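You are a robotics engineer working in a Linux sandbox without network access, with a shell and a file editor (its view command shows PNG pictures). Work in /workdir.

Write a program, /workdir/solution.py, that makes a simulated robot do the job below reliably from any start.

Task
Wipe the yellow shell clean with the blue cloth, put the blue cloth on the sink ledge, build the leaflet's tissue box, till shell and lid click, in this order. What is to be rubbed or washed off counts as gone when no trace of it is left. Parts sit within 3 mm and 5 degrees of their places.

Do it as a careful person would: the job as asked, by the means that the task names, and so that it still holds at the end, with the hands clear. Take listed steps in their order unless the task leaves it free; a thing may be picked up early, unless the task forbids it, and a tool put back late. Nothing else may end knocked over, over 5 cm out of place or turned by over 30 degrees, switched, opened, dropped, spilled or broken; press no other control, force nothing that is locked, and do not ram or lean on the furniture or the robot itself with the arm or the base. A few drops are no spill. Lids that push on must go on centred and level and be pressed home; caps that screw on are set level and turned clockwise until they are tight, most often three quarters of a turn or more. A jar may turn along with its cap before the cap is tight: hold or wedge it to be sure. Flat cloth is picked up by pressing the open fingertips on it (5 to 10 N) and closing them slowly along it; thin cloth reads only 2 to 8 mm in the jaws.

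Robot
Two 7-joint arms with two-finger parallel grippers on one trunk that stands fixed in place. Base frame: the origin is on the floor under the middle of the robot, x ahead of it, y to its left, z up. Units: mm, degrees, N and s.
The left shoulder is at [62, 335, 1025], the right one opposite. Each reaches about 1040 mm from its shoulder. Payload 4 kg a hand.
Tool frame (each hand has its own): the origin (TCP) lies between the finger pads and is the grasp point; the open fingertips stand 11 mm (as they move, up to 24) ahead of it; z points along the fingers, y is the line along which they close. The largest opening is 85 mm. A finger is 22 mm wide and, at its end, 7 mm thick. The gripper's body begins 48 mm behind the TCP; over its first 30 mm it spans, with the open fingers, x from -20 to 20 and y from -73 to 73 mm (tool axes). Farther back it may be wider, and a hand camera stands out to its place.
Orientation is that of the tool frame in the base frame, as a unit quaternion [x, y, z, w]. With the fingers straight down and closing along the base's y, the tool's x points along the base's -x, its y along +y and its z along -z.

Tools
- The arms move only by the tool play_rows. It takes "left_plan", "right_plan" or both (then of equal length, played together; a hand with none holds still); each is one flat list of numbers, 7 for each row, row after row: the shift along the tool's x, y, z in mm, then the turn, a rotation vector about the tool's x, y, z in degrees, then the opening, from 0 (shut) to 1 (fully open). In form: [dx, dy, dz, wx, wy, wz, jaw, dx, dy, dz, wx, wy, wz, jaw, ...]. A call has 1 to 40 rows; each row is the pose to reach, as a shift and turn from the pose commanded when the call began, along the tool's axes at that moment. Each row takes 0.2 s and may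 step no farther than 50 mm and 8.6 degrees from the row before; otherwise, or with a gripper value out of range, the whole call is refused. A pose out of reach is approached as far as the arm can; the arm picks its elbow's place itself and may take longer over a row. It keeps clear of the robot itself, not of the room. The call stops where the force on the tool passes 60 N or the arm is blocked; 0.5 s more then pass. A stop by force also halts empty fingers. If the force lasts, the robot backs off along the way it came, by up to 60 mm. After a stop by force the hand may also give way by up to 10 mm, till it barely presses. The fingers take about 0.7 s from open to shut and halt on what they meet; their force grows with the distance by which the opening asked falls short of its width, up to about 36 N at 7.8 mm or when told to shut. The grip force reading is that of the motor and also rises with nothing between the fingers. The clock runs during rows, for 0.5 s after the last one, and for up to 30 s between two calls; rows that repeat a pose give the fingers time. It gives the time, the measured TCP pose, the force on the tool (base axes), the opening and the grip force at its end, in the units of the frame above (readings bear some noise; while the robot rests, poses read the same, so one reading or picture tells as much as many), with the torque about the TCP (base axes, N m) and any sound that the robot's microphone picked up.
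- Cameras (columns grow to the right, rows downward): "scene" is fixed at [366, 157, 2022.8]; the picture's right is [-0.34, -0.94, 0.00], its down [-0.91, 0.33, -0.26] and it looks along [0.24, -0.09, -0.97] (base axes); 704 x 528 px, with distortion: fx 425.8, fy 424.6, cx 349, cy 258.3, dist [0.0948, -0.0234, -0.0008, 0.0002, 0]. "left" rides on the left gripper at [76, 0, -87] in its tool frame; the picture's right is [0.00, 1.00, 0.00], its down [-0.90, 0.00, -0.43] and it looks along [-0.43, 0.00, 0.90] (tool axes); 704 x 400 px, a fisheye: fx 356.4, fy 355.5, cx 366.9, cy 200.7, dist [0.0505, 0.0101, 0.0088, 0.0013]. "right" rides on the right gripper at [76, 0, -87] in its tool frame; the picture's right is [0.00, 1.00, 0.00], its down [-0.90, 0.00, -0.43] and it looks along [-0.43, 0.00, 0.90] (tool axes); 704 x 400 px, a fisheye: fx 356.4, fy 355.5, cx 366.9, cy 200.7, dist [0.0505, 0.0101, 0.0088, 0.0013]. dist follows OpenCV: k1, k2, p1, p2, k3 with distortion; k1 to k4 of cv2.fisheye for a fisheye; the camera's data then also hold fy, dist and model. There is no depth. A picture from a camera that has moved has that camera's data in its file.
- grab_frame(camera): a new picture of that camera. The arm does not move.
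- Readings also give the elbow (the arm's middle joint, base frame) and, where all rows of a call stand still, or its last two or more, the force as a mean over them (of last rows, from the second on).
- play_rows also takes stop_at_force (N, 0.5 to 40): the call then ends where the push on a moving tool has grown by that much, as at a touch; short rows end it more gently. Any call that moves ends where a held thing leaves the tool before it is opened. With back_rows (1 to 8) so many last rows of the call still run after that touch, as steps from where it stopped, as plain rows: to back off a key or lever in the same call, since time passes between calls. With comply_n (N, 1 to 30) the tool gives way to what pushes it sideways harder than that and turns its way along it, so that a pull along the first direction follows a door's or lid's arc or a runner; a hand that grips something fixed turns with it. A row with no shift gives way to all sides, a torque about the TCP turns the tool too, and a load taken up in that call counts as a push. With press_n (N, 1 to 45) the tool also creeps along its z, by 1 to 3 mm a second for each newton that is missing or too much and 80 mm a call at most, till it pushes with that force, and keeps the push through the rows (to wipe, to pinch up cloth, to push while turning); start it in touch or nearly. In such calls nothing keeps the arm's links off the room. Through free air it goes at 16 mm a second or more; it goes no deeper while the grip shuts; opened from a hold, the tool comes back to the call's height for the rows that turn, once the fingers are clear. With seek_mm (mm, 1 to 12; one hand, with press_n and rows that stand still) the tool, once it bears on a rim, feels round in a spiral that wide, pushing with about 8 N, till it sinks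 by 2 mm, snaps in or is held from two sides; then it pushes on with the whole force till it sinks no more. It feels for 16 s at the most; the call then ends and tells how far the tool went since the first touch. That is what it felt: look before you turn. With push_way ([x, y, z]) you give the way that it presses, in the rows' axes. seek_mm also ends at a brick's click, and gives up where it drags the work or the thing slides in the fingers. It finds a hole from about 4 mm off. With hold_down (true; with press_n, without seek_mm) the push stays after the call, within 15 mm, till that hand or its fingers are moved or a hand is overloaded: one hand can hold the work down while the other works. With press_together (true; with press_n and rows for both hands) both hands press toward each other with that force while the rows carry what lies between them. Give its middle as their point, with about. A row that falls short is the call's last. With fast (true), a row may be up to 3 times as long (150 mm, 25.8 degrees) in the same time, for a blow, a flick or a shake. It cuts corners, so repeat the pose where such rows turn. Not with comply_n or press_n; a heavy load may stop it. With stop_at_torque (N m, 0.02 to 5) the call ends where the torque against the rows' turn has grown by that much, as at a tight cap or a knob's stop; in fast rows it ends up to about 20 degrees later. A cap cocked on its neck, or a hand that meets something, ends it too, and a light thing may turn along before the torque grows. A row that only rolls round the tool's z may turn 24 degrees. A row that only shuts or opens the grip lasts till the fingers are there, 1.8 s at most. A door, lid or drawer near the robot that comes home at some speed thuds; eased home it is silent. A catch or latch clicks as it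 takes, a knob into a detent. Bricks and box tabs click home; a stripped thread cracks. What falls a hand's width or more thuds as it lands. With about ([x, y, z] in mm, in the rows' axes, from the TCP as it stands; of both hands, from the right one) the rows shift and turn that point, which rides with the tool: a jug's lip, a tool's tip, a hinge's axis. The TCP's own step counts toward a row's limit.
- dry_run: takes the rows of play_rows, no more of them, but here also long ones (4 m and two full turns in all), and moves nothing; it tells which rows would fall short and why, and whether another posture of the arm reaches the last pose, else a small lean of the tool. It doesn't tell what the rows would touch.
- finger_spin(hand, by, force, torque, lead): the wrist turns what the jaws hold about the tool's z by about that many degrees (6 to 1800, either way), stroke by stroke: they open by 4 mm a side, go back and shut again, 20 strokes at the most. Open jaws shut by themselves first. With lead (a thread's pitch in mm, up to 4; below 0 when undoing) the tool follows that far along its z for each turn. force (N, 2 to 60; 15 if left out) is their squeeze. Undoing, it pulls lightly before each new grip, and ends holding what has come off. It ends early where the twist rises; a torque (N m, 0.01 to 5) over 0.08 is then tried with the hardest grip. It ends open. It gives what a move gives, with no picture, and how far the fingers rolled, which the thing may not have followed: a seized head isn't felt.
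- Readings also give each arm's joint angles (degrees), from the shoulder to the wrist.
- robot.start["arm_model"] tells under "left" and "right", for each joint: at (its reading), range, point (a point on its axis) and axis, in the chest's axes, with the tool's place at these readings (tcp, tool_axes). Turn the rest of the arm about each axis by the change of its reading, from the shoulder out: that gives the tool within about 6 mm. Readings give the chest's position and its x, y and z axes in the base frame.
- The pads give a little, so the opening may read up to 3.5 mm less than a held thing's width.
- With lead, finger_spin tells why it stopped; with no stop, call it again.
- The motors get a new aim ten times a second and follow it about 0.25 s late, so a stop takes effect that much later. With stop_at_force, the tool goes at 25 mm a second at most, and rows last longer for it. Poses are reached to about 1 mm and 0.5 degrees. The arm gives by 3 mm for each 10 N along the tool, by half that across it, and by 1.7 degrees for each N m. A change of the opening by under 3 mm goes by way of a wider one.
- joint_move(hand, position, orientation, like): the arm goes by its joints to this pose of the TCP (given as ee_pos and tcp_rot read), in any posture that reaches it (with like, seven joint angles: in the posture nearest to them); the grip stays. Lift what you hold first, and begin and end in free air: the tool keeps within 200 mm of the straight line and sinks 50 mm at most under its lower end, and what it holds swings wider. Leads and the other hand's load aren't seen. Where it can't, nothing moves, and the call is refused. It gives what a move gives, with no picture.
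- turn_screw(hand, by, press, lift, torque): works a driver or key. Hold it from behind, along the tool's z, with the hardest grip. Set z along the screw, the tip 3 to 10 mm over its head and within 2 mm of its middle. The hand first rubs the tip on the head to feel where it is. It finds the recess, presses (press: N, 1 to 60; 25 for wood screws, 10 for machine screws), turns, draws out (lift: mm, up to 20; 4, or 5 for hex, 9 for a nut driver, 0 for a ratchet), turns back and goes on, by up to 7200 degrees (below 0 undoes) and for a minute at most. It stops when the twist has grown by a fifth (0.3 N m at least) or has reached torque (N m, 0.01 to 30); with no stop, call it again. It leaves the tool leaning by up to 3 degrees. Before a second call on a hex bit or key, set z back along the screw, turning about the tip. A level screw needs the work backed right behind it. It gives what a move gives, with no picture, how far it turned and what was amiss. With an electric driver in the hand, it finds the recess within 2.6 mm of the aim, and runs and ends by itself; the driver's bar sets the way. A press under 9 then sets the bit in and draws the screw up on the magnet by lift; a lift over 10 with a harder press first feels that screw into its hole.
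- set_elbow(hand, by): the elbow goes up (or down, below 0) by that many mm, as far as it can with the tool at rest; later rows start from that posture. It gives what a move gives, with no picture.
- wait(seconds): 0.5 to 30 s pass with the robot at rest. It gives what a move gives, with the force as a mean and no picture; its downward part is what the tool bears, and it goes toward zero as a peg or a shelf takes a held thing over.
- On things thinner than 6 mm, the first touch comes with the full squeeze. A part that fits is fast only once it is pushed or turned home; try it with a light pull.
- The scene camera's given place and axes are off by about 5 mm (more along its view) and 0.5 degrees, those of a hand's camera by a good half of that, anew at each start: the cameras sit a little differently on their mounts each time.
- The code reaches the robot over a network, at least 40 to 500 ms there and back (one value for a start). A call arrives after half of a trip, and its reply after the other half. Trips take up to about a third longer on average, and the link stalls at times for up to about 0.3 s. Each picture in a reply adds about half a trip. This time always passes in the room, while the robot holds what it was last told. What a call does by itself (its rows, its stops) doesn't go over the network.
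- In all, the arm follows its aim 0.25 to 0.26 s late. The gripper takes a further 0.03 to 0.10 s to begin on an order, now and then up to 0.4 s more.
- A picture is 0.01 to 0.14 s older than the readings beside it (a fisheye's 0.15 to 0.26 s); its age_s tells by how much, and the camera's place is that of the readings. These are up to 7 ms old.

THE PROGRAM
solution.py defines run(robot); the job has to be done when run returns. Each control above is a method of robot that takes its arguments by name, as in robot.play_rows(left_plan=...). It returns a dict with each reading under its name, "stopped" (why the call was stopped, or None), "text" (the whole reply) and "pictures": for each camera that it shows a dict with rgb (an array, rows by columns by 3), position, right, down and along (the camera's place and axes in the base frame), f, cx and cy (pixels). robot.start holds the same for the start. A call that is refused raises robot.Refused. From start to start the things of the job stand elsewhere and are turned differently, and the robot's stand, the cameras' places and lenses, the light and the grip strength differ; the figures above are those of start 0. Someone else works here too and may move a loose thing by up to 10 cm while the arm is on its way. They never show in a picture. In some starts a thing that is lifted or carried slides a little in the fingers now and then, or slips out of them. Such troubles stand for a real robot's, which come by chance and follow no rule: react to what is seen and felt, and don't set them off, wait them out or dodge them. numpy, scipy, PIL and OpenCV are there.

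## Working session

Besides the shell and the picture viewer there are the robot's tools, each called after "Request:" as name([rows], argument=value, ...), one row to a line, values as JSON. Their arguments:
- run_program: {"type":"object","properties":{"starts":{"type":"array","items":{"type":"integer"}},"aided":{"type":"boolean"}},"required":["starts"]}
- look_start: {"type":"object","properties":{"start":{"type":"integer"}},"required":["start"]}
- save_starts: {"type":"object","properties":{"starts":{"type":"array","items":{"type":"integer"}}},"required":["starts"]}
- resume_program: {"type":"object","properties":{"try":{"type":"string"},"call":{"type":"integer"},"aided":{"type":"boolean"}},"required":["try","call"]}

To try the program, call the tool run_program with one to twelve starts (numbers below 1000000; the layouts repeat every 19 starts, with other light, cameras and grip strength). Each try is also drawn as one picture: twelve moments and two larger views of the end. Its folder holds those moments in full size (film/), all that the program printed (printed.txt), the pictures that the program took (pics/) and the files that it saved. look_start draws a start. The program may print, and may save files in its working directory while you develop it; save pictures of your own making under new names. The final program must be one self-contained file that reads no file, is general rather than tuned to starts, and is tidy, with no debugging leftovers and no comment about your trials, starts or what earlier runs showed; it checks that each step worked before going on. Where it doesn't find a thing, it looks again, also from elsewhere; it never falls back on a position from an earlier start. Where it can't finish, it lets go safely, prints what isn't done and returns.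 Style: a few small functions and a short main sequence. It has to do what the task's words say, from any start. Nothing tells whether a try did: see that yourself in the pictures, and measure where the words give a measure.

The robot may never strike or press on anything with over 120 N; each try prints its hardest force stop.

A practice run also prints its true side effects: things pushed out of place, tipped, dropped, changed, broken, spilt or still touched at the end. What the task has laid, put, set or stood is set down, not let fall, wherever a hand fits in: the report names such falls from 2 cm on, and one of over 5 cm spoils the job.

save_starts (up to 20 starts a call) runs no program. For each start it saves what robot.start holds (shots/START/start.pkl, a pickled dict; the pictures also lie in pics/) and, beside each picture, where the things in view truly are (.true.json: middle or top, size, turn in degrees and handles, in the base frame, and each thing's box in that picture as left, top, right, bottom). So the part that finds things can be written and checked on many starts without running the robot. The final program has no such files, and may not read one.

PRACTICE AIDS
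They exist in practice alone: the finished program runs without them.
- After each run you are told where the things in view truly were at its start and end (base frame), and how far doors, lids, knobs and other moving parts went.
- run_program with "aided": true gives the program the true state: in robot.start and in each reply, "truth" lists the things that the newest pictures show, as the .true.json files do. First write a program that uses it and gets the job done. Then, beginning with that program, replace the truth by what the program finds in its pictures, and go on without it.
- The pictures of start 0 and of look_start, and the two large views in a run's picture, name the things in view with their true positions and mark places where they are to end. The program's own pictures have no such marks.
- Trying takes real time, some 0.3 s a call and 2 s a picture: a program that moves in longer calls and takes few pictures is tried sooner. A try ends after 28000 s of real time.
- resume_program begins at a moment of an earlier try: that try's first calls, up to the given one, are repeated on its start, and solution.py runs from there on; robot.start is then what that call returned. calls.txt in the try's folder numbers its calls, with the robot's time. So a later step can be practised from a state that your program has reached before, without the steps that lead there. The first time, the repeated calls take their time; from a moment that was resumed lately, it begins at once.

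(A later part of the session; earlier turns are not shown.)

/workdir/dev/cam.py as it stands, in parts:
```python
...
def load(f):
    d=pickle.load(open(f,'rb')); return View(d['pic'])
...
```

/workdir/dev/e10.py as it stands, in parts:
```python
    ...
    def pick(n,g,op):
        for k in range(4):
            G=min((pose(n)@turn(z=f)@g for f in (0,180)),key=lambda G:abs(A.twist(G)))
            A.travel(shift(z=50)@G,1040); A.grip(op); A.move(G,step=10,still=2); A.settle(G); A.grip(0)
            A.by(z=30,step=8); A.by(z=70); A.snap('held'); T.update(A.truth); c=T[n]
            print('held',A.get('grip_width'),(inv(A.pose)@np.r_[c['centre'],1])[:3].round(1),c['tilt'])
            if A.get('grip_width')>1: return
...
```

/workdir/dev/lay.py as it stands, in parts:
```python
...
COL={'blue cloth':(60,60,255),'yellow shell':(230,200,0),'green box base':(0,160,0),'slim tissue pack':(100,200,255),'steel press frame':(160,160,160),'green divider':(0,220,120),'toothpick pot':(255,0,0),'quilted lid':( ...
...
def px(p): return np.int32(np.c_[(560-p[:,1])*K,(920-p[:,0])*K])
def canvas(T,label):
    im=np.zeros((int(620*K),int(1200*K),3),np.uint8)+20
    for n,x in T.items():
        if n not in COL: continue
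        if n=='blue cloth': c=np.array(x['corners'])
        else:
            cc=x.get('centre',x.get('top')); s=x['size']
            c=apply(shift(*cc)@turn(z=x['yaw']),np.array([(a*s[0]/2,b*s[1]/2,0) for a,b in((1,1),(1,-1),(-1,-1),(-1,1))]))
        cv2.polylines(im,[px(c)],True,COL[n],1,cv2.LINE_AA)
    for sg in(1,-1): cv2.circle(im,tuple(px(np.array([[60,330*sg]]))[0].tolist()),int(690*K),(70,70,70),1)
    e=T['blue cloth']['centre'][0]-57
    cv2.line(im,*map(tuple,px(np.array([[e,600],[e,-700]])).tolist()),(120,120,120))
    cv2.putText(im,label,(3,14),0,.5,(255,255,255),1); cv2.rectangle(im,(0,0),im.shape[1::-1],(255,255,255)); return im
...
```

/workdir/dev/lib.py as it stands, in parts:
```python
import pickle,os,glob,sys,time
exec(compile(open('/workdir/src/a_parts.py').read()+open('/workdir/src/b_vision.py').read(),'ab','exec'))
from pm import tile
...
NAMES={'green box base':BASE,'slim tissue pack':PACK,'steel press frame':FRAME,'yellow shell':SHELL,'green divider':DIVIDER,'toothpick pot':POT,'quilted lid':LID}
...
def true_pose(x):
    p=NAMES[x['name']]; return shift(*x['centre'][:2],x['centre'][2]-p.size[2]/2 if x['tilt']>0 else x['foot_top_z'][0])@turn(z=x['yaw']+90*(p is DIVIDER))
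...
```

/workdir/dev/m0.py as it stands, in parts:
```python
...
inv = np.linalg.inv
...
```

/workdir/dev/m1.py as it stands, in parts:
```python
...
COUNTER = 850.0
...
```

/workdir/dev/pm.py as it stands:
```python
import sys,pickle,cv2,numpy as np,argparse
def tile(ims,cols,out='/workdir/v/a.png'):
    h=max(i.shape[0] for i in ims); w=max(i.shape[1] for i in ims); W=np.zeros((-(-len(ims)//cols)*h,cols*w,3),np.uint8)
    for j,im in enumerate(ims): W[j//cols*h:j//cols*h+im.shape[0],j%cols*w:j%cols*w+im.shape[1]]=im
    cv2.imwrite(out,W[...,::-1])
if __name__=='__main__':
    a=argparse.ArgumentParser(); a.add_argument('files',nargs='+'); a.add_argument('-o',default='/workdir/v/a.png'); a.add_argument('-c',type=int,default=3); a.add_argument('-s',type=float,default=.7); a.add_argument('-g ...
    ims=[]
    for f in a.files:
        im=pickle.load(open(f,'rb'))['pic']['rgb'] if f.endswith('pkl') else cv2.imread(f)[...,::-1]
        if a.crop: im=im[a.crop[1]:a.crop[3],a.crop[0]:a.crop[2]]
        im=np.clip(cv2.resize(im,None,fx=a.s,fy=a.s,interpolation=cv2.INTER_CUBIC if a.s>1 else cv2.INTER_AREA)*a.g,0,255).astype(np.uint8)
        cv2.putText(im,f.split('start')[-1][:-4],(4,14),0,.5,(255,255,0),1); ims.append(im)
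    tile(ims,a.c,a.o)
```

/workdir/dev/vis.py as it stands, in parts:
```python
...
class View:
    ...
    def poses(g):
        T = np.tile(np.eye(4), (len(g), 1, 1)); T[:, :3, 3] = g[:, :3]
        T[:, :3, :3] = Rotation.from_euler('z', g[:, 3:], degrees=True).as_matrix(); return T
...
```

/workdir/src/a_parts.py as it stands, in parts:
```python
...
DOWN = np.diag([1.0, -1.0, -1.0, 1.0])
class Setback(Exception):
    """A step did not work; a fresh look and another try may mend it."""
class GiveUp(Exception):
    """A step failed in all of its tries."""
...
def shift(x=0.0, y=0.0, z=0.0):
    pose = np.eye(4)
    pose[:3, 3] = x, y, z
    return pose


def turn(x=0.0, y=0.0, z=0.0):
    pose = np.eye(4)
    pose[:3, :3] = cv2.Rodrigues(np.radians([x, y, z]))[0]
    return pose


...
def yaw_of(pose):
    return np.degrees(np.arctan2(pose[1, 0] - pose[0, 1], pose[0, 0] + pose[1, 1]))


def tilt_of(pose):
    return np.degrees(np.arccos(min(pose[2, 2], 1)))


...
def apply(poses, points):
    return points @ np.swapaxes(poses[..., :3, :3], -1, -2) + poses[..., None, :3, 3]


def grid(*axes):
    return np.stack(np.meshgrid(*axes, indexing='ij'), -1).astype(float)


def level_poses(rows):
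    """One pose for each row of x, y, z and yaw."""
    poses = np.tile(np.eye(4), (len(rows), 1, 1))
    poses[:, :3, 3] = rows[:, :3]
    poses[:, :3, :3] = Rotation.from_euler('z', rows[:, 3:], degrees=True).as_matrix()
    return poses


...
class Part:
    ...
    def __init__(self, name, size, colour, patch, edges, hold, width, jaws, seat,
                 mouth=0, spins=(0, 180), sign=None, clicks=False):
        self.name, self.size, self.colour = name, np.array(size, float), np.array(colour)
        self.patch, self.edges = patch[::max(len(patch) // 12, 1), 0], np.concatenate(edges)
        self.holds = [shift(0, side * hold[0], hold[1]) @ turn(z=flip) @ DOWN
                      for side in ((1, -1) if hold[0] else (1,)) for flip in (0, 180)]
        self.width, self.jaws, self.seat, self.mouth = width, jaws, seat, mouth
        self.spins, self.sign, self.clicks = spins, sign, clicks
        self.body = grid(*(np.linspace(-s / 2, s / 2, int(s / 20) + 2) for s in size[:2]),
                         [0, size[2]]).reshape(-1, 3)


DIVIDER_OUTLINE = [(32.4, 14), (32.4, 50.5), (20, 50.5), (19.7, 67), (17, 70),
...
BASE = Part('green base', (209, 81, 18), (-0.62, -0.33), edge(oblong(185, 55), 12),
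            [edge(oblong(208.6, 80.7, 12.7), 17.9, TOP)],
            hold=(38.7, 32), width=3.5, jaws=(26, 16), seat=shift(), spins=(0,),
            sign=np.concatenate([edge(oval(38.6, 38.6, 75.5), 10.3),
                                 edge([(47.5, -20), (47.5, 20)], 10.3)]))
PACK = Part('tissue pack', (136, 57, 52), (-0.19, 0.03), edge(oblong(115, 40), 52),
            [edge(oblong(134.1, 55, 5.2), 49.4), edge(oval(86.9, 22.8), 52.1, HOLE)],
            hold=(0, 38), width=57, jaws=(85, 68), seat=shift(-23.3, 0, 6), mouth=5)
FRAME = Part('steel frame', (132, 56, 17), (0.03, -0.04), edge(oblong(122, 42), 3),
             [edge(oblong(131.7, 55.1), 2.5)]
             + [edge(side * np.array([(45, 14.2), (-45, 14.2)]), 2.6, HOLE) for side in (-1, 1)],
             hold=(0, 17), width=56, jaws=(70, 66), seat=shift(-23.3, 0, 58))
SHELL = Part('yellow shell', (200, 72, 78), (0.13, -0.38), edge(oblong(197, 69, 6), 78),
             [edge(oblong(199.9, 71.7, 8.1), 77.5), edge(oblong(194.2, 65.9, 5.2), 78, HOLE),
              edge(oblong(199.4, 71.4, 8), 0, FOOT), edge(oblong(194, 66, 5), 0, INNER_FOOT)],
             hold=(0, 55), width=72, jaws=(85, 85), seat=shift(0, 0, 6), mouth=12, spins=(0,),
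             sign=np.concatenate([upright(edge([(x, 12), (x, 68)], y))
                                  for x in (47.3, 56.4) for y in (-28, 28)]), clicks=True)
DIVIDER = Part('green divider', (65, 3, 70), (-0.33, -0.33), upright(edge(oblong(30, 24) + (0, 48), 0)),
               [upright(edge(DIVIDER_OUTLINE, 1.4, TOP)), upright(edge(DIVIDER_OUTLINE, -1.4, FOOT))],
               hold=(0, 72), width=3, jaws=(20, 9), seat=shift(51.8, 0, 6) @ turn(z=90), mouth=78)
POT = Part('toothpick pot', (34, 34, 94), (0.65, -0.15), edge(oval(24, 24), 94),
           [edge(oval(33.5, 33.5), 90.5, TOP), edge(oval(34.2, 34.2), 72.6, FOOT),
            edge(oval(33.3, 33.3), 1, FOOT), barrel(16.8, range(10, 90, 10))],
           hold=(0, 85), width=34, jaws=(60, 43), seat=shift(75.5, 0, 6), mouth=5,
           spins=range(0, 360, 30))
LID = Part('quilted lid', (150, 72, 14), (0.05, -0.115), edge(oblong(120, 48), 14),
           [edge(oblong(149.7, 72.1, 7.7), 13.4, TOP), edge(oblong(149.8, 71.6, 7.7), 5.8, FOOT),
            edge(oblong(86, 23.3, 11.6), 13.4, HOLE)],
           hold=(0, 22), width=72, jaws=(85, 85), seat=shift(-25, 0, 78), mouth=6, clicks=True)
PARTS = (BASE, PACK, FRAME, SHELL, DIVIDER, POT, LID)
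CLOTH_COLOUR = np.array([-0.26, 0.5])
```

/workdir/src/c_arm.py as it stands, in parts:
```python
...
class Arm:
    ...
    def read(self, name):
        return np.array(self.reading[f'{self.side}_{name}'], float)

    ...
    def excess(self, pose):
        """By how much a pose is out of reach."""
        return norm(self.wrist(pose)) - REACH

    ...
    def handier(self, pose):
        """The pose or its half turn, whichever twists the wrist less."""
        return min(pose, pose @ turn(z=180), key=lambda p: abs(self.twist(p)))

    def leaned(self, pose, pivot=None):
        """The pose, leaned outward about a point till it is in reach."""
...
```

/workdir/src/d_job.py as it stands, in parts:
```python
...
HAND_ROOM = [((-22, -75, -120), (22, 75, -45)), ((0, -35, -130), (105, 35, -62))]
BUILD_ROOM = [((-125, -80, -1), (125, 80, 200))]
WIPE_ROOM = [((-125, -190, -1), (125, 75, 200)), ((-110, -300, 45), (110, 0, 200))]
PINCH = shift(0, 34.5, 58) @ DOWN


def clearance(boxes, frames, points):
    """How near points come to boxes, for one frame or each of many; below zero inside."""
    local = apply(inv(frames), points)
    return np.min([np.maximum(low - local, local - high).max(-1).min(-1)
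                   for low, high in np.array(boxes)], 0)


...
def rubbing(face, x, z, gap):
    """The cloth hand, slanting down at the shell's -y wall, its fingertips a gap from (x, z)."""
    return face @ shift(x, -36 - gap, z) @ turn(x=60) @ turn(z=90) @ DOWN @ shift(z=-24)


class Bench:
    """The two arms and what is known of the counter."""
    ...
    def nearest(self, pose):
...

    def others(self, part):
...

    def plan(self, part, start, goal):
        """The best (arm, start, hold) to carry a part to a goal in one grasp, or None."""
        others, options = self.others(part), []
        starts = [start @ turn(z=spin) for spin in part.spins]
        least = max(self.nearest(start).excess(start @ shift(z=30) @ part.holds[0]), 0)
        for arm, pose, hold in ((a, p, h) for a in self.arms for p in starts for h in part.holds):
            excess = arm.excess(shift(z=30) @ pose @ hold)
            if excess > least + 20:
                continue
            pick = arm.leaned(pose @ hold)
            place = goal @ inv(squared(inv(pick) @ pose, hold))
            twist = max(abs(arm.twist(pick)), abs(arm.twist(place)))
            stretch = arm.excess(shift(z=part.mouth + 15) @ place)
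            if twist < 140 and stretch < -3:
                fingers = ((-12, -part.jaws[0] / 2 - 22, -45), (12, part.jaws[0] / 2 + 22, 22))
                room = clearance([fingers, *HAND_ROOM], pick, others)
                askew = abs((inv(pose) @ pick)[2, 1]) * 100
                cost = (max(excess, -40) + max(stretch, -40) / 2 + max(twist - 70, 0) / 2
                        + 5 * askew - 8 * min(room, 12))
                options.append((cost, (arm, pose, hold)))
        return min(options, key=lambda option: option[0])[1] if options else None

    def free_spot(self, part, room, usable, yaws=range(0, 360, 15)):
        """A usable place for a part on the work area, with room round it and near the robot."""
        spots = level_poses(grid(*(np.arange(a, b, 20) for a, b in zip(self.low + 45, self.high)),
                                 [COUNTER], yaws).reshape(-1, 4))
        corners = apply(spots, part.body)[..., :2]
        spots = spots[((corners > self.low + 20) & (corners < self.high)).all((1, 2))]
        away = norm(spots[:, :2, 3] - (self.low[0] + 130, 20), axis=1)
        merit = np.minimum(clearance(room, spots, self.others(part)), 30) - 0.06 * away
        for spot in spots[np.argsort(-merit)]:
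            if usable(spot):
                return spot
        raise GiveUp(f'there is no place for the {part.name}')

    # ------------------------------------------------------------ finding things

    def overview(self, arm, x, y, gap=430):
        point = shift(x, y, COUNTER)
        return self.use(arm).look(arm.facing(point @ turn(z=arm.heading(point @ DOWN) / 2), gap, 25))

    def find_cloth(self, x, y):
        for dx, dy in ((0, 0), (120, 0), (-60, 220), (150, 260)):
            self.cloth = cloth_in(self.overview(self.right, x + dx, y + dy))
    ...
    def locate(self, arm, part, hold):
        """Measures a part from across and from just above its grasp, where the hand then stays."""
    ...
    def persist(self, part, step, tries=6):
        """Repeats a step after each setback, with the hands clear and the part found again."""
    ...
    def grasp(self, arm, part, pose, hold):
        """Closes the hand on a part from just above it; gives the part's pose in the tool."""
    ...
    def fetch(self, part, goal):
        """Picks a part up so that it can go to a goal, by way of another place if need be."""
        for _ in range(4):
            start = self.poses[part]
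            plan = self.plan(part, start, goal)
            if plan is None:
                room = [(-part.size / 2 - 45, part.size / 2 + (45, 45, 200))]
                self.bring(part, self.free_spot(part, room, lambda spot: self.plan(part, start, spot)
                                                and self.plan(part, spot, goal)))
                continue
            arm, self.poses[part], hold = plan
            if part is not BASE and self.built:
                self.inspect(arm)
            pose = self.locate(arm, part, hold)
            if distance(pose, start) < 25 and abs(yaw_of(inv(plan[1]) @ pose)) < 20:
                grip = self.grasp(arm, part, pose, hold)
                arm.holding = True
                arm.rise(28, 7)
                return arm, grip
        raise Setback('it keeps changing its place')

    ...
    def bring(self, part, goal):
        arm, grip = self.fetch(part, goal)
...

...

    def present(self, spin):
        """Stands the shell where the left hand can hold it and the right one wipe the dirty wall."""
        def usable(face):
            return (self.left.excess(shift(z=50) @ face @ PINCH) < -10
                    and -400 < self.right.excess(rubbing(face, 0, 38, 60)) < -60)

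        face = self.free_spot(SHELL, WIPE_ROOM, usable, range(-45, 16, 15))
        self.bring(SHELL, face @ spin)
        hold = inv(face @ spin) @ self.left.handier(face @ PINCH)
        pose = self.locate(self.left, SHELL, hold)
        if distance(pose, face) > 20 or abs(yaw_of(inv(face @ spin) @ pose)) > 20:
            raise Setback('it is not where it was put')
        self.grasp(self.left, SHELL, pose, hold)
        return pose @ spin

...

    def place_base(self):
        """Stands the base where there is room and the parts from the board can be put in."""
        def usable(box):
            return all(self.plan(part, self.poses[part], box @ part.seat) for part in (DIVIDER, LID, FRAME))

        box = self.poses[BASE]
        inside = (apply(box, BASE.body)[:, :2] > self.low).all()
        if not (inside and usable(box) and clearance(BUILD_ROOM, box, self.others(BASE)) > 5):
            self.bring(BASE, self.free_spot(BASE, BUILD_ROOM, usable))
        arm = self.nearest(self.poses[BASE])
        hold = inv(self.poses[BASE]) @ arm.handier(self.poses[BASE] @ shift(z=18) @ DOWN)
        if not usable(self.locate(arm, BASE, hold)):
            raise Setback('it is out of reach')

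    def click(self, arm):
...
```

```bash
cd /workdir; python3 - <<'EOF'
import re
s=open('src/d_job.py').read()
def rep(a,b):
    global s
    assert s.count(a)==1,(s.count(a),a)
    s=s.replace(a,b)
rep('''BUILD_ROOM = [((-125, -80, -1), (125, 80, 200))]
WIPE_ROOM = [((-125, -190, -1), (125, 75, 200)), ((-110, -300, 45), (110, 0, 200))]
PINCH = shift(0, 34.5, 58) @ DOWN
''','''BUILD_ROOM = [((-115, -52, -300), (115, 52, 300)), ((-120, -85, 30), (120, 85, 300))]
WIPE_ROOM = [((-115, -170, -300), (115, 65, 300)), ((-120, -290, 30), (120, 80, 300)),
             ((-190, -50, 60), (0, 115, 300))]
''')
rep('''    def free_spot(self, part, room, usable, yaws=range(0, 360, 15)):
        """A usable place for a part on the work area, with room round it and near the robot."""
''','''    def free_spot(self, part, room, tests, yaws=range(0, 360, 15)):
        """A place near the robot with room round it that passes a test, the first if possible."""
''')
rep('''        merit = np.minimum(clearance(room, spots, self.others(part)), 30) - 0.06 * away
        for spot in spots[np.argsort(-merit)]:
            if usable(spot):
                return spot
''','''        space = clearance(room, spots, self.others(part))
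        order = np.argsort(0.06 * away - np.minimum(space, 30))
        for test in tests:
            for spot in spots[order[space[order] > 0]]:
                if test(spot):
                    return spot
''')
rep('''                room = [(-part.size / 2 - 45, part.size / 2 + (45, 45, 200))]
                self.bring(part, self.free_spot(part, room, lambda spot: self.plan(part, start, spot)
                                                and self.plan(part, spot, goal)))
''','''                self.bring(part, self.free_spot(part, part.room, [
                    lambda spot: self.plan(part, spot, goal) and self.plan(part, start, spot)]))
''')
rep('''    def present(self, spin):
        """Stands the shell where the left hand can hold it and the right one wipe the dirty wall."""
        def usable(face):
            return (self.left.excess(shift(z=50) @ face @ PINCH) < -10
                    and -400 < self.right.excess(rubbing(face, 0, 38, 60)) < -60)

        face = self.free_spot(SHELL, WIPE_ROOM, usable, range(-45, 16, 15))
        self.bring(SHELL, face @ spin)
        hold = inv(face @ spin) @ self.left.handier(face @ PINCH)
''','''    def pinch(self, face):
        """How the left hand reaches the shell's +y wall, leaning along it if need be; or None."""
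        for pitch in range(0, 41, 5):
            hold = shift(0, 34.5, 60) @ DOWN @ turn(y=pitch)
            if self.left.excess(shift(z=50) @ face @ hold) < -10:
                return hold

    def wiping_place(self, spin):
        def usable(face):
            return self.pinch(face) is not None and -400 < self.right.excess(rubbing(face, 0, 38, 60)) < -60

        def direct(face):
            return usable(face) and self.plan(SHELL, self.poses[SHELL], face @ spin)

        return self.free_spot(SHELL, WIPE_ROOM, [direct, usable], range(-75, 31, 15))

    def present(self, spin):
        """Stands the shell where the left hand can hold it and the right one wipe the dirty wall."""
        face = self.wiping_place(spin)
        self.bring(SHELL, face @ spin)
        hold = spin @ self.pinch(face)
''')
rep('''        def usable(box):
            return all(self.plan(part, self.poses[part], box @ part.seat) for part in (DIVIDER, LID, FRAME))

        box = self.poses[BASE]
        inside = (apply(box, BASE.body)[:, :2] > self.low).all()
        if not (inside and usable(box) and clearance(BUILD_ROOM, box, self.others(BASE)) > 5):
            self.bring(BASE, self.free_spot(BASE, BUILD_ROOM, usable))
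        arm = self.nearest(self.poses[BASE])
        hold = inv(self.poses[BASE]) @ arm.handier(self.poses[BASE] @ shift(z=18) @ DOWN)
        if not usable(self.locate(arm, BASE, hold)):
            raise Setback('it is out of reach')
''','''        box = self.building_place()
        if box is not self.poses[BASE]:
            self.bring(BASE, box)
        hold = inv(box) @ self.left.handier(box @ shift(z=18) @ DOWN)
        if not self.reaches(self.locate(self.left, BASE, hold), ON_BOARD):
            raise Setback('it is out of reach')
''')
rep('''    def place_base(self):
        """Stands the base where there is room and the parts from the board can be put in."""
''','''    def reaches(self, box, parts, spare=0):
        """Whether each of these parts can go into a box at this pose in one grasp."""
        return all(self.plan(part, self.poses[part], shift(z=spare) @ box @ part.seat) for part in parts)

    def building_place(self):
        """Where there is room to build, and the fewest parts have to change hands."""
        box = self.poses[BASE]
        if clearance(BUILD_ROOM, box, self.others(BASE)) > 5 and self.reaches(box, PARTS[1:], 25):
            return box
        return self.free_spot(BASE, BUILD_ROOM, [
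            lambda spot, parts=parts: self.reaches(spot, parts, 25) and self.plan(BASE, box, spot)
            for parts in (PARTS[:0:-1], ON_BOARD + (POT,), ON_BOARD)]
            + [lambda spot: self.reaches(spot, ON_BOARD, 25)])

    def place_base(self):
''')
open('src/d_job.py','w').write(s)
s=open('src/a_parts.py').read()
rep('''PARTS = (BASE, PACK, FRAME, SHELL, DIVIDER, POT, LID)
''','''PARTS = (BASE, PACK, FRAME, SHELL, DIVIDER, POT, LID)
ON_BOARD = (LID, DIVIDER, FRAME)
''')
rep('''                         [0, size[2]]).reshape(-1, 3)
''','''                         [0, size[2]]).reshape(-1, 3)
        self.room = [(-self.size / 2 - (20, 45, 300), self.size / 2 + (20, 45, 300))]
''')
rep("jaws=(60, 43)","jaws=(48, 43)")
open('src/a_parts.py','w').write(s)
EOF
cat > dev/plan_test.py <<'EOF'
from lib import *
exec(open('/workdir/src/c_arm.py').read()+open('/workdir/src/d_job.py').read())
class Rb: start=pickle.load(open('/workdir/shots/0/start.pkl','rb'))
L=pickle.load(open('layouts.pkl','rb'))
def fetch(b,part,goal,log):
    start=b.poses[part]; plan=b.plan(part,start,goal)
    if plan is None:
        spot=b.free_spot(part,part.room,[lambda s:b.plan(part,s,goal) and b.plan(part,start,s)]); log.append('FERRY'); fetch(b,part,spot,log); plan=b.plan(part,spot,goal)
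    arm,pose,hold=plan; pick=arm.leaned(pose@hold); lean=np.degrees(np.arccos(min(1,-pick[2,2])))
    log.append(part.name.split()[-1][:2]+arm.side[0].upper()+('%d'%lean if lean>1 else '')); b.poses[part]=goal
for i,T in L.items():
    t0=time.time(); b=Bench(Rb); b.poses={NAMES[n]:true_pose(x) for n,x in T.items() if n in NAMES}
    b.low=np.array(T['blue cloth']['centre'][:2])+(-57,125); b.high=np.array([b.low[0]+420,b.poses[DIVIDER][1,3]-60]); log=[]
    try:
        f=b.wiping_place(np.eye(4)); log.append('W%d,%d,%d c%d p%d'%(*f[:2,3],yaw_of(f),clearance(WIPE_ROOM,f,b.others(SHELL)),tilt_of(b.pinch(f)@DOWN))); fetch(b,SHELL,f,log)
        box=b.building_place()
        if box is not b.poses[BASE]:
            log.append('B%d,%d,%d c%d'%(*box[:2,3],yaw_of(box),clearance(BUILD_ROOM,box,b.others(BASE)))); fetch(b,BASE,box,log)
        for p in PARTS[1:]: fetch(b,p,box@p.seat,log)
    except GiveUp as e: log.append(str(e))
    print(i,' '.join(log),'%.0fs'%(time.time()-t0))
EOF
cd dev; python3 plan_test.py
```

```text
0 W612,-293,0 c5 p40 FERRY shR shR there is no place for the green base 3s
1 W562,-83,-29 c31 p0 shR there is no place for the green base 1s
2 W512,-233,-29 c40 p10 shR there is no place for the green base 1s
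3 W482,-243,-15 c28 p4 shR B462,17,59 c46 baR paL frL shR diL poR liL 0s
4 W532,-173,-15 c30 p4 shR B672,147,105 c0 FERRY baR baL paL frL shL diL poL liL 2s
5 W512,-103,0 c13 p0 shR there is no place for the green base 1s
6 W662,-123,-45 c21 p19 shR there is no place for the green base 2s
7 W512,-13,0 c34 p0 shR B692,187,105 c33 baL paL frL shL diL poL5 liL 1s
8 W512,-223,0 c29 p10 shR B512,17,-75 c55 baL paL frL shR diL poR liL 0s
9 W462,-53,0 c19 p0 shL B622,87,165 c30 baL paL frL shL diL poR liL 0s
10 W542,77,-75 c8 p0 shL there is no place for the green base 2s
11 there is no place for the yellow shell 0s
12 W462,-33,0 c34 p0 shR B402,167,-90 c30 baL paL frL shL diL poL liL 0s
13 there is no place for the yellow shell 0s
14 W672,-283,-15 c33 p40 shR B512,-3,-45 c36 baR paL frL shR diL poR liL 0s
15 there is no place for the yellow shell 0s
16 W512,-63,29 c44 p0 shR paL frL shL diL poL liL 0s
17 W562,-273,-29 c45 p19 shR B562,27,-90 c60 baL paL frL shR diL poR liL 0s
18 W612,-163,0 c18 p14 shR B612,57,135 c24 baR2 paL7 frL shR diL poL liL 1s
```

```bash
cd /workdir/dev; cat > dbg.py <<'EOF'
exec(open('plan_test.py').read().split('for i,T in L.items')[0])
for i in (1,2,5):
    T=L[i]; b=Bench(Rb); b.poses={NAMES[n]:true_pose(x) for n,x in T.items() if n in NAMES}
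    b.low=np.array(T['blue cloth']['centre'][:2])+(-57,125); b.high=np.array([b.low[0]+420,b.poses[DIVIDER][1,3]-60])
    b.poses[SHELL]=b.wiping_place(np.eye(4))
    spots = level_poses(grid(*(np.arange(a, c, 20) for a, c in zip(b.low + 45, b.high)),[COUNTER], range(0,360,15)).reshape(-1, 4))
    corners = apply(spots, BASE.body)[..., :2]
    spots = spots[((corners > b.low + 20) & (corners < b.high)).all((1, 2))]
    sp=clearance(BUILD_ROOM,spots,b.others(BASE)); print(i,b.low,b.high,len(spots),(sp>0).sum())
    ok=[s for s in spots[sp>0]]
    print(np.array([[*s[:2,3],yaw_of(s)] for s in ok if s[1,3]>-50]).round()[:10])
    print({p.name:P[:2,3] for p,P in b.poses.items()})
EOF
python3 dbg.py
```

```text
1 [ 437. -428.] [857. 153.] 4848 160
[]
{'yellow shell': array([562., -83.]), 'green base': array([ 733., -303.]), 'tissue pack': array([711.,  59.]), 'steel frame': array([510., 340.]), 'green divider': array([565., 213.]), 'toothpick pot': array([ 641., -300.]), 'quilted lid': array([608., 340.])}
2 [ 387. -378.] [807. 146.] 4068 220
[[692.   7. 105.]
 [692.   7. -75.]
 [692.  27. 105.]
 [692.  27. -75.]
 [712. -33.  90.]
 [712. -33. 105.]
 [712. -33. -90.]
 [712. -33. -75.]
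 [712. -13.  90.]
 [712. -13. 105.]]
{'yellow shell': array([ 512., -233.]), 'green base': array([ 737., -251.]), 'tissue pack': array([535.,  71.]), 'steel frame': array([447., 333.]), 'green divider': array([502., 206.]), 'toothpick pot': array([594., -80.]), 'quilted lid': array([545., 333.])}
5 [ 387. -328.] [807. 253.] 4848 208
[[ 712.  -43.  105.]
 [ 712.  -43.  120.]
 [ 712.  -43.  -75.]
 [ 712.  -43.  -60.]
 [ 712.   17.   60.]
 [ 712.   17. -120.]
 [ 732.  -43.   75.]
 [ 732.  -43.   90.]
 [ 732.  -43.  105.]
 [ 732.  -43. -105.]]
{'yellow shell': array([ 512., -103.]), 'green base': array([ 686., -136.]), 'tissue pack': array([582., 121.]), 'steel frame': array([460., 440.]), 'green divider': array([515., 313.]), 'toothpick pot': array([557.,  17.]), 'quilted lid': array([558., 440.])}
```

```bash
cd /workdir; python3 - <<'EOF'
import re
s=open('src/d_job.py').read()
def rep(a,b):
    global s
    assert s.count(a)==1,(s.count(a),a)
    s=s.replace(a,b)
def cut(a,b,new):
    global s
    i=s.index(a); j=s.index(b,i); s=s[:i]+new+s[j:]
cut('BUILD_ROOM =','\n\ndef clearance','''BUILD_ROOM = [((-115, -52, -300), (115, 52, 300)), ((-60, -85, 30), (95, 85, 300))]
WIPE_ROOM = [((-112, -130, -300), (112, 60, 300)), ((-120, -230, 30), (120, 75, 300)),
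             ((-180, -290, 60), (130, 115, 300))]
NEVER = 99                       # the count of extra grasps for what cannot be done
''')
cut('    def free_spot(','    # ------------------------------------------------------------ finding','''    def detours(self, part, start, goal):
        return 0 if self.plan(part, start, goal) else 1

    def best_spot(self, part, room, detours, aside=20, keep=None):
        """The place for a part that takes the fewest extra grasps, and what is in the way there.

        detours counts such grasps for a place; keep is a room, with its frame, to stay out of.
        """
        spots = level_poses(grid(*(np.arange(a, b, 20) for a, b in zip(self.low + 45, self.high)),
                                 [COUNTER], range(0, 360, 15 if part is not POT else 90)).reshape(-1, 4))
        bodies = apply(spots, part.body)
        inside = ((bodies[..., :2] > self.low + 20) & (bodies[..., :2] < self.high)).all((1, 2))
        spots = spots[inside & (clearance(*keep, bodies) > 12 if keep else True)]
        others = [p for p in self.poses if p is not part]
        space = np.array([clearance(room, spots, apply(self.poses[p], p.body)) for p in others])
        effort = [NEVER if keep or p in ON_BOARD or p in self.built else 1.2 for p in others]
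        costs = (effort @ (space < 0) + norm(spots[:, :2, 3] - (self.low[0] + 140, aside), axis=1) / 900
                 - np.where(space < 0, 25, space).min(0).clip(max=25) / 50)
        cost, best = NEVER / 2, None
        for i in np.argsort(costs):
            if costs[i] >= cost - 0.2:
                break
            cost, best = min((cost, best), (costs[i] + detours(spots[i]), i), key=lambda c: c[0])
        if best is None:
            raise GiveUp(f'there is no place for the {part.name}')
        return spots[best], [p for p, gap in zip(others, space[:, best]) if gap < 0]

    def free_spot(self, part, room, detours, aside=20):
        """A place for a part, cleared of what was in the way."""
        spot, in_the_way = self.best_spot(part, room, detours, aside)
        for other in in_the_way:
            self.persist(other, lambda: self.bring(other, self.best_spot(
                other, other.room, lambda place: NEVER * self.detours(other, self.poses[other], place),
                keep=(room, spot))[0]))
        return spot

''')
cut('                self.bring(part, self.free_spot(part, part.room, [','                continue','''                self.bring(part, self.free_spot(part, part.room, lambda spot: NEVER * (
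                    self.detours(part, spot, goal) or self.detours(part, start, spot))))
''')
cut('    def wiping_place(','    def present(','''    def wiping_place(self, spin):
        def detours(face):
            if not (-80 < yaw_of(face) < 35 and -400 < self.right.excess(rubbing(face, 0, 38, 60)) < -60):
                return NEVER
            return NEVER if self.pinch(face) is None else self.detours(SHELL, self.poses[SHELL], face @ spin)

        return self.free_spot(SHELL, WIPE_ROOM, detours, -170)

''')
cut('    def reaches(self, box','    def place_base','''    def reaches(self, box, spare=0):
        """Whether the parts from the board can go into a box at this pose."""
        return all(self.plan(part, self.poses[part], shift(z=spare) @ box @ part.seat) for part in ON_BOARD)

    def building_place(self):
        def detours(box):
            if not self.reaches(box, 15):
                return NEVER
            return (sum(self.detours(part, self.poses[part], box @ part.seat) for part in (PACK, SHELL, POT))
                    + self.detours(BASE, self.poses[BASE], box))

        box = self.poses[BASE]
        if clearance(BUILD_ROOM, box, self.others(BASE)) > 3 and detours(box) < 2:
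            return box
        return self.free_spot(BASE, BUILD_ROOM, detours)

''')
rep("self.locate(self.left, BASE, hold), ON_BOARD)","self.locate(self.left, BASE, hold))")
rep('''                room = clearance([fingers, *HAND_ROOM], pick, others)
''','''                room = clearance([fingers, *HAND_ROOM], np.array([pick, place]), others)
''')
rep("- 8 * min(room, 12))","- 8 * room.clip(max=12).sum())")
rep('''        others, options = self.others(part), []
''','''        options = []
''')
rep("np.array([pick, place]), others)","np.array([pick, place]), self.others(part))")
open('src/d_job.py','w').write(s)
s=open('src/a_parts.py').read()
rep("ON_BOARD = (LID, DIVIDER, FRAME)","ON_BOARD = (DIVIDER, LID, FRAME)")
open('src/a_parts.py','w').write(s)
EOF
cat > dev/plan_test.py <<'EOF'
from lib import *
import lay
exec(open('/workdir/src/c_arm.py').read()+open('/workdir/src/d_job.py').read())
class Rb: start=pickle.load(open('/workdir/shots/0/start.pkl','rb'))
L=pickle.load(open('layouts.pkl','rb'))
class B(Bench):
    def bring(b,part,goal):
        start=b.poses[part]; plan=b.plan(part,start,goal)
        if plan is None:
            b.log.append('FERRY'); b.bring(part,b.free_spot(part,part.room,lambda s:NEVER*(b.detours(part,s,goal) or b.detours(part,start,s)))); plan=b.plan(part,b.poses[part],goal)
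        arm,pose,hold=plan; pick=arm.leaned(pose@hold); lean=np.degrees(np.arccos(min(1,-pick[2,2])))
        fingers = ((-12, -part.jaws[0] / 2 - 22, -45), (12, part.jaws[0] / 2 + 22, 22)); c=clearance([fingers,*HAND_ROOM],pick,b.others(part))
        b.log.append(part.name.split()[-1][:2]+arm.side[0].upper()+('%d'%lean if lean>1 else '')+('!%d'%c if c<3 else '')); b.poses[part]=goal
def draw2(im,b):
    im=im//3
    for n,p in NAMES.items(): cv2.polylines(im,[lay.px(apply(b.poses[p],np.array([(a*p.size[0]/2,c*p.size[1]/2,0) for a,c in((1,1),(1,-1),(-1,-1),(-1,1))])))],True,lay.COL[n],1,cv2.LINE_AA)
    return im
if __name__=='__main__':
  ims=[]
  for i,T in L.items():
    t0=time.time(); b=B(Rb); b.poses={NAMES[n]:true_pose(x) for n,x in T.items() if n in NAMES}
    b.low=np.array(T['blue cloth']['centre'][:2])+(-57,125); b.high=np.array([b.low[0]+420,b.poses[DIVIDER][1,3]-60]); log=b.log=[]
    try:
        f=b.wiping_place(np.eye(4)); log.append('W%d,%d,%d c%d p%d'%(*f[:2,3],yaw_of(f),clearance(WIPE_ROOM,f,b.others(SHELL)),tilt_of(b.pinch(f)@DOWN))); b.bring(SHELL,f); log.append('|')
        box=b.building_place()
        if box is not b.poses[BASE]:
            log.append('B%d,%d,%d c%d'%(*box[:2,3],yaw_of(box),clearance(BUILD_ROOM,box,b.others(BASE)))); b.bring(BASE,box)
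        b.built.append(BASE); log.append('|'); ims.append(draw2(lay.canvas(T,str(i)),b))
        for p in PARTS[1:]: b.bring(p,box@p.seat); b.built.append(p)
    except GiveUp as e: log.append(str(e))
    print(i,' '.join(log),'%.0fs'%(time.time()-t0))
  tile(ims,4)
EOF
cd dev; python3 plan_test.py
```

```text
0 poR W612,-193,-30 c24 p19 shR | there is no place for the tissue pack 4s
1 W562,-103,-30 c13 p0 shR | shR B542,17,-90 c19 baR2 | paL frL shR diL poR liL 1s
2 W532,-233,-30 c25 p14 shR | paL B512,27,45 c18 baR | paL frL shR diL poR liL 1s
3 W482,-243,-15 c33 p4 shR | B482,17,89 c28 baR | paL frL shR diL poR liL 1s
4 W532,-173,-15 c30 p4 shR | paL B632,27,105 c17 baR | paL frL shR diL poL liL 1s
5 W512,-163,0 c13 p0 shR | B452,17,-90 c2 baR | paL frL shL diL poR liL 1s
6 W662,-123,-45 c13 p19 shR | shR B602,37,-90 c27 baL4 | paL9!2 frL shR diL poR liL 2s
7 W532,-173,-30 c102 p4 shR | B532,27,-15 c29 baL | paL frL shR diL poL5 liL 1s
8 W532,-223,-15 c32 p10 shR | | paL!1 frL shR diL poR liL 0s
9 W462,-173,0 c9 p0 shL | B482,27,0 c68 baR | paL frL shL diL poR liL 1s
10 W542,77,-75 c8 p0 shL | shR B562,17,-45 c25 baR | paL frL shR diL poR liL 2s
11 poR W482,-173,0 c45 p0 shR | | paL frL shR diL poL liL 1s
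12 W482,-173,0 c139 p0 shR | B482,7,165 c30 baR | paL frL shR diL poL liL 1s
13 there is no place for the toothpick pot 2s
14 poR W532,-183,15 c30 p0 shR | B572,-43,15 c3 baR | paL frL shR diR poR liL 1s
15 poR W482,-313,0 c17 p25 shR | | paL frL shR diL poL liL 1s
16 W532,-163,0 c121 p0 shR | | paL!1 frL shL diL poL liL 0s
17 W562,-273,-30 c10 p19 shR | B582,27,105 c62 baR | paL frL shR diL poR liL 1s
18 W632,-163,0 c23 p14 shR | B612,37,135 c34 baR2 | paL7 frL shR diL poL liL 1s
```

```bash
cd /workdir; python3 - <<'EOF'
import re
s=open('src/d_job.py').read()
def rep(a,b):
    global s
    assert s.count(a)==1,(s.count(a),a)
    s=s.replace(a,b)
def cut(a,b,new):
    global s
    i=s.index(a); j=s.index(b,i); s=s[:i]+new+s[j:]
cut('BUILD_ROOM =','\n\ndef clearance','''BUILD_ROOM = [((-112, -48, -300), (112, 48, 300)), ((-55, -82, 30), (90, 82, 300))]
WIPE_ROOM = [((-110, -130, -300), (110, 50, 300)), ((-120, -230, 30), (120, 0, 300)),
             ((-130, -290, 60), (130, 0, 300)), ((-130, 0, 30), (25, 112, 300))]
NEVER = 99                       # the count of extra grasps for what cannot be done
''')
cut('    def best_spot(','    # ------------------------------------------------------------ finding','''    def best_spot(self, part, room, detours, movable=(), aside=20, keep=None):
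        """The place for a part that takes the fewest extra grasps, and what is in the way there.

        detours counts such grasps for a place; keep is a room, with its frame, to stay out of.
        """
        spots = level_poses(grid(*(np.arange(a, b, 15) for a, b in zip(self.low + 45, self.high)),
                                 [COUNTER], range(0, 360, 15 if part is not POT else 90)).reshape(-1, 4))
        bodies = apply(spots, part.body)
        inside = ((bodies[..., :2] > self.low + 12) & (bodies[..., :2] < self.high)).all((1, 2))
        spots = spots[inside & (clearance(*keep, bodies) > 8 if keep else True)]
        others = [p for p in self.poses if p is not part]
        space = np.array([clearance(room, spots, apply(self.poses[p], p.body)) for p in others])
        costs = ([1.2 if p in movable else NEVER for p in others] @ (space < 0)
                 + norm(spots[:, :2, 3] - (self.low[0] + 140, aside), axis=1) / 900
                 - np.where(space < 0, 25, space).min(0).clip(max=25) / 50)
        cost, best = NEVER / 2, None
        for i in np.argsort(costs):
            if costs[i] >= cost - 0.2:
                break
            cost, best = min((cost, best), (costs[i] + detours(spots[i]), i), key=lambda c: c[0])
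        if best is None:
            raise GiveUp(f'there is no place for the {part.name}')
        return spots[best], [p for p, gap in zip(others, space[:, best]) if gap < 0]

    def move_aside(self, part, keep):
        detours = lambda spot: NEVER * self.detours(part, self.poses[part], spot)
        self.bring(part, self.best_spot(part, part.room, detours, keep=keep)[0])

    def free_spot(self, part, room, detours, aside=20):
        """A place for a part, cleared of what was in the way."""
        movable = {BASE, PACK, SHELL, POT}.difference(self.built)
        while True:
            spot, in_the_way = self.best_spot(part, room, detours, movable, aside)
            try:
                for other in in_the_way:
                    movable.remove(other)
                    self.persist(other, lambda: self.move_aside(other, (room, spot)))
                return spot
            except GiveUp:
                continue

''')
open('src/d_job.py','w').write(s)
EOF
cd dev; python3 plan_test.py
```

```text
0 W712,-213,-30 c11 p35 shR | B607,-3,180 c9 baR1!-2 | paL frL shR diL poR liL 2s
1 W557,-98,-30 c20 p0 shR | B557,112,180 c12 baR2 | paL!-2 frL shR diL poR liL 2s
2 W507,-183,0 c27 p0 shR | paL B522,27,-135 c9 baR2 | paL frL shL diL poR liL 2s
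3 W472,-253,15 c28 p10 shR | B472,17,75 c45 baR | paL frL shR diL poR liL 2s
4 W522,-173,0 c41 p0 shL | B627,7,-149 c2 baR | paL frL shL diL poL liL 2s
5 W507,-268,0 c27 p14 shR | B462,-88,-90 c29 baR | paL frL shR diL poR liL 2s
6 W657,-128,-45 c12 p19 shR | B657,97,180 c32 baL5 | paL9!2 frL FERRY shR shL diL poR liL 3s
7 W522,-173,-15 c90 p0 shR | B522,22,15 c29 baL | paL frL shR diL poL5 liL 2s
8 W507,-248,-15 c25 p10 shR | | paL!1 frL shR diL poR liL 1s
9 W457,-173,-15 c29 p0 shL | B472,22,15 c47 baL | paL frL shL diL poR liL 1s
10 W737,-238,-15 c11 p40 shR | B572,2,135 c32 baR | paL frL shR diL poR liL 1s
11 W412,187,-75 c4 p0 shR | | paL frL shL diL FERRY poR poL liL 1s
12 W472,-173,0 c142 p0 shR | B472,7,150 c35 baR | paL frL shR diL poL liL 1s
13 W607,-203,-15 c31 p19 shR | B622,22,135 c27 baL | paL8 frL shR diL poR liL 1s
14 W672,-293,-15 c25 p40 shR | B522,22,150 c30 baR | paL frL shR diL poR liL 1s
15 W652,12,-45 c3 p4 shR | | paL frL shR diL poR liL 1s
16 W522,-168,0 c129 p0 shR | | paL!1 frL shL diL poL liL 1s
17 W572,-243,-30 c26 p19 shR | B572,27,-59 c62 baL | paL frL shR diL poR liL 2s
18 W622,-168,0 c12 p14 shR | B622,27,135 c32 baR2 | paL7 frL shR diL poL liL 1s
```

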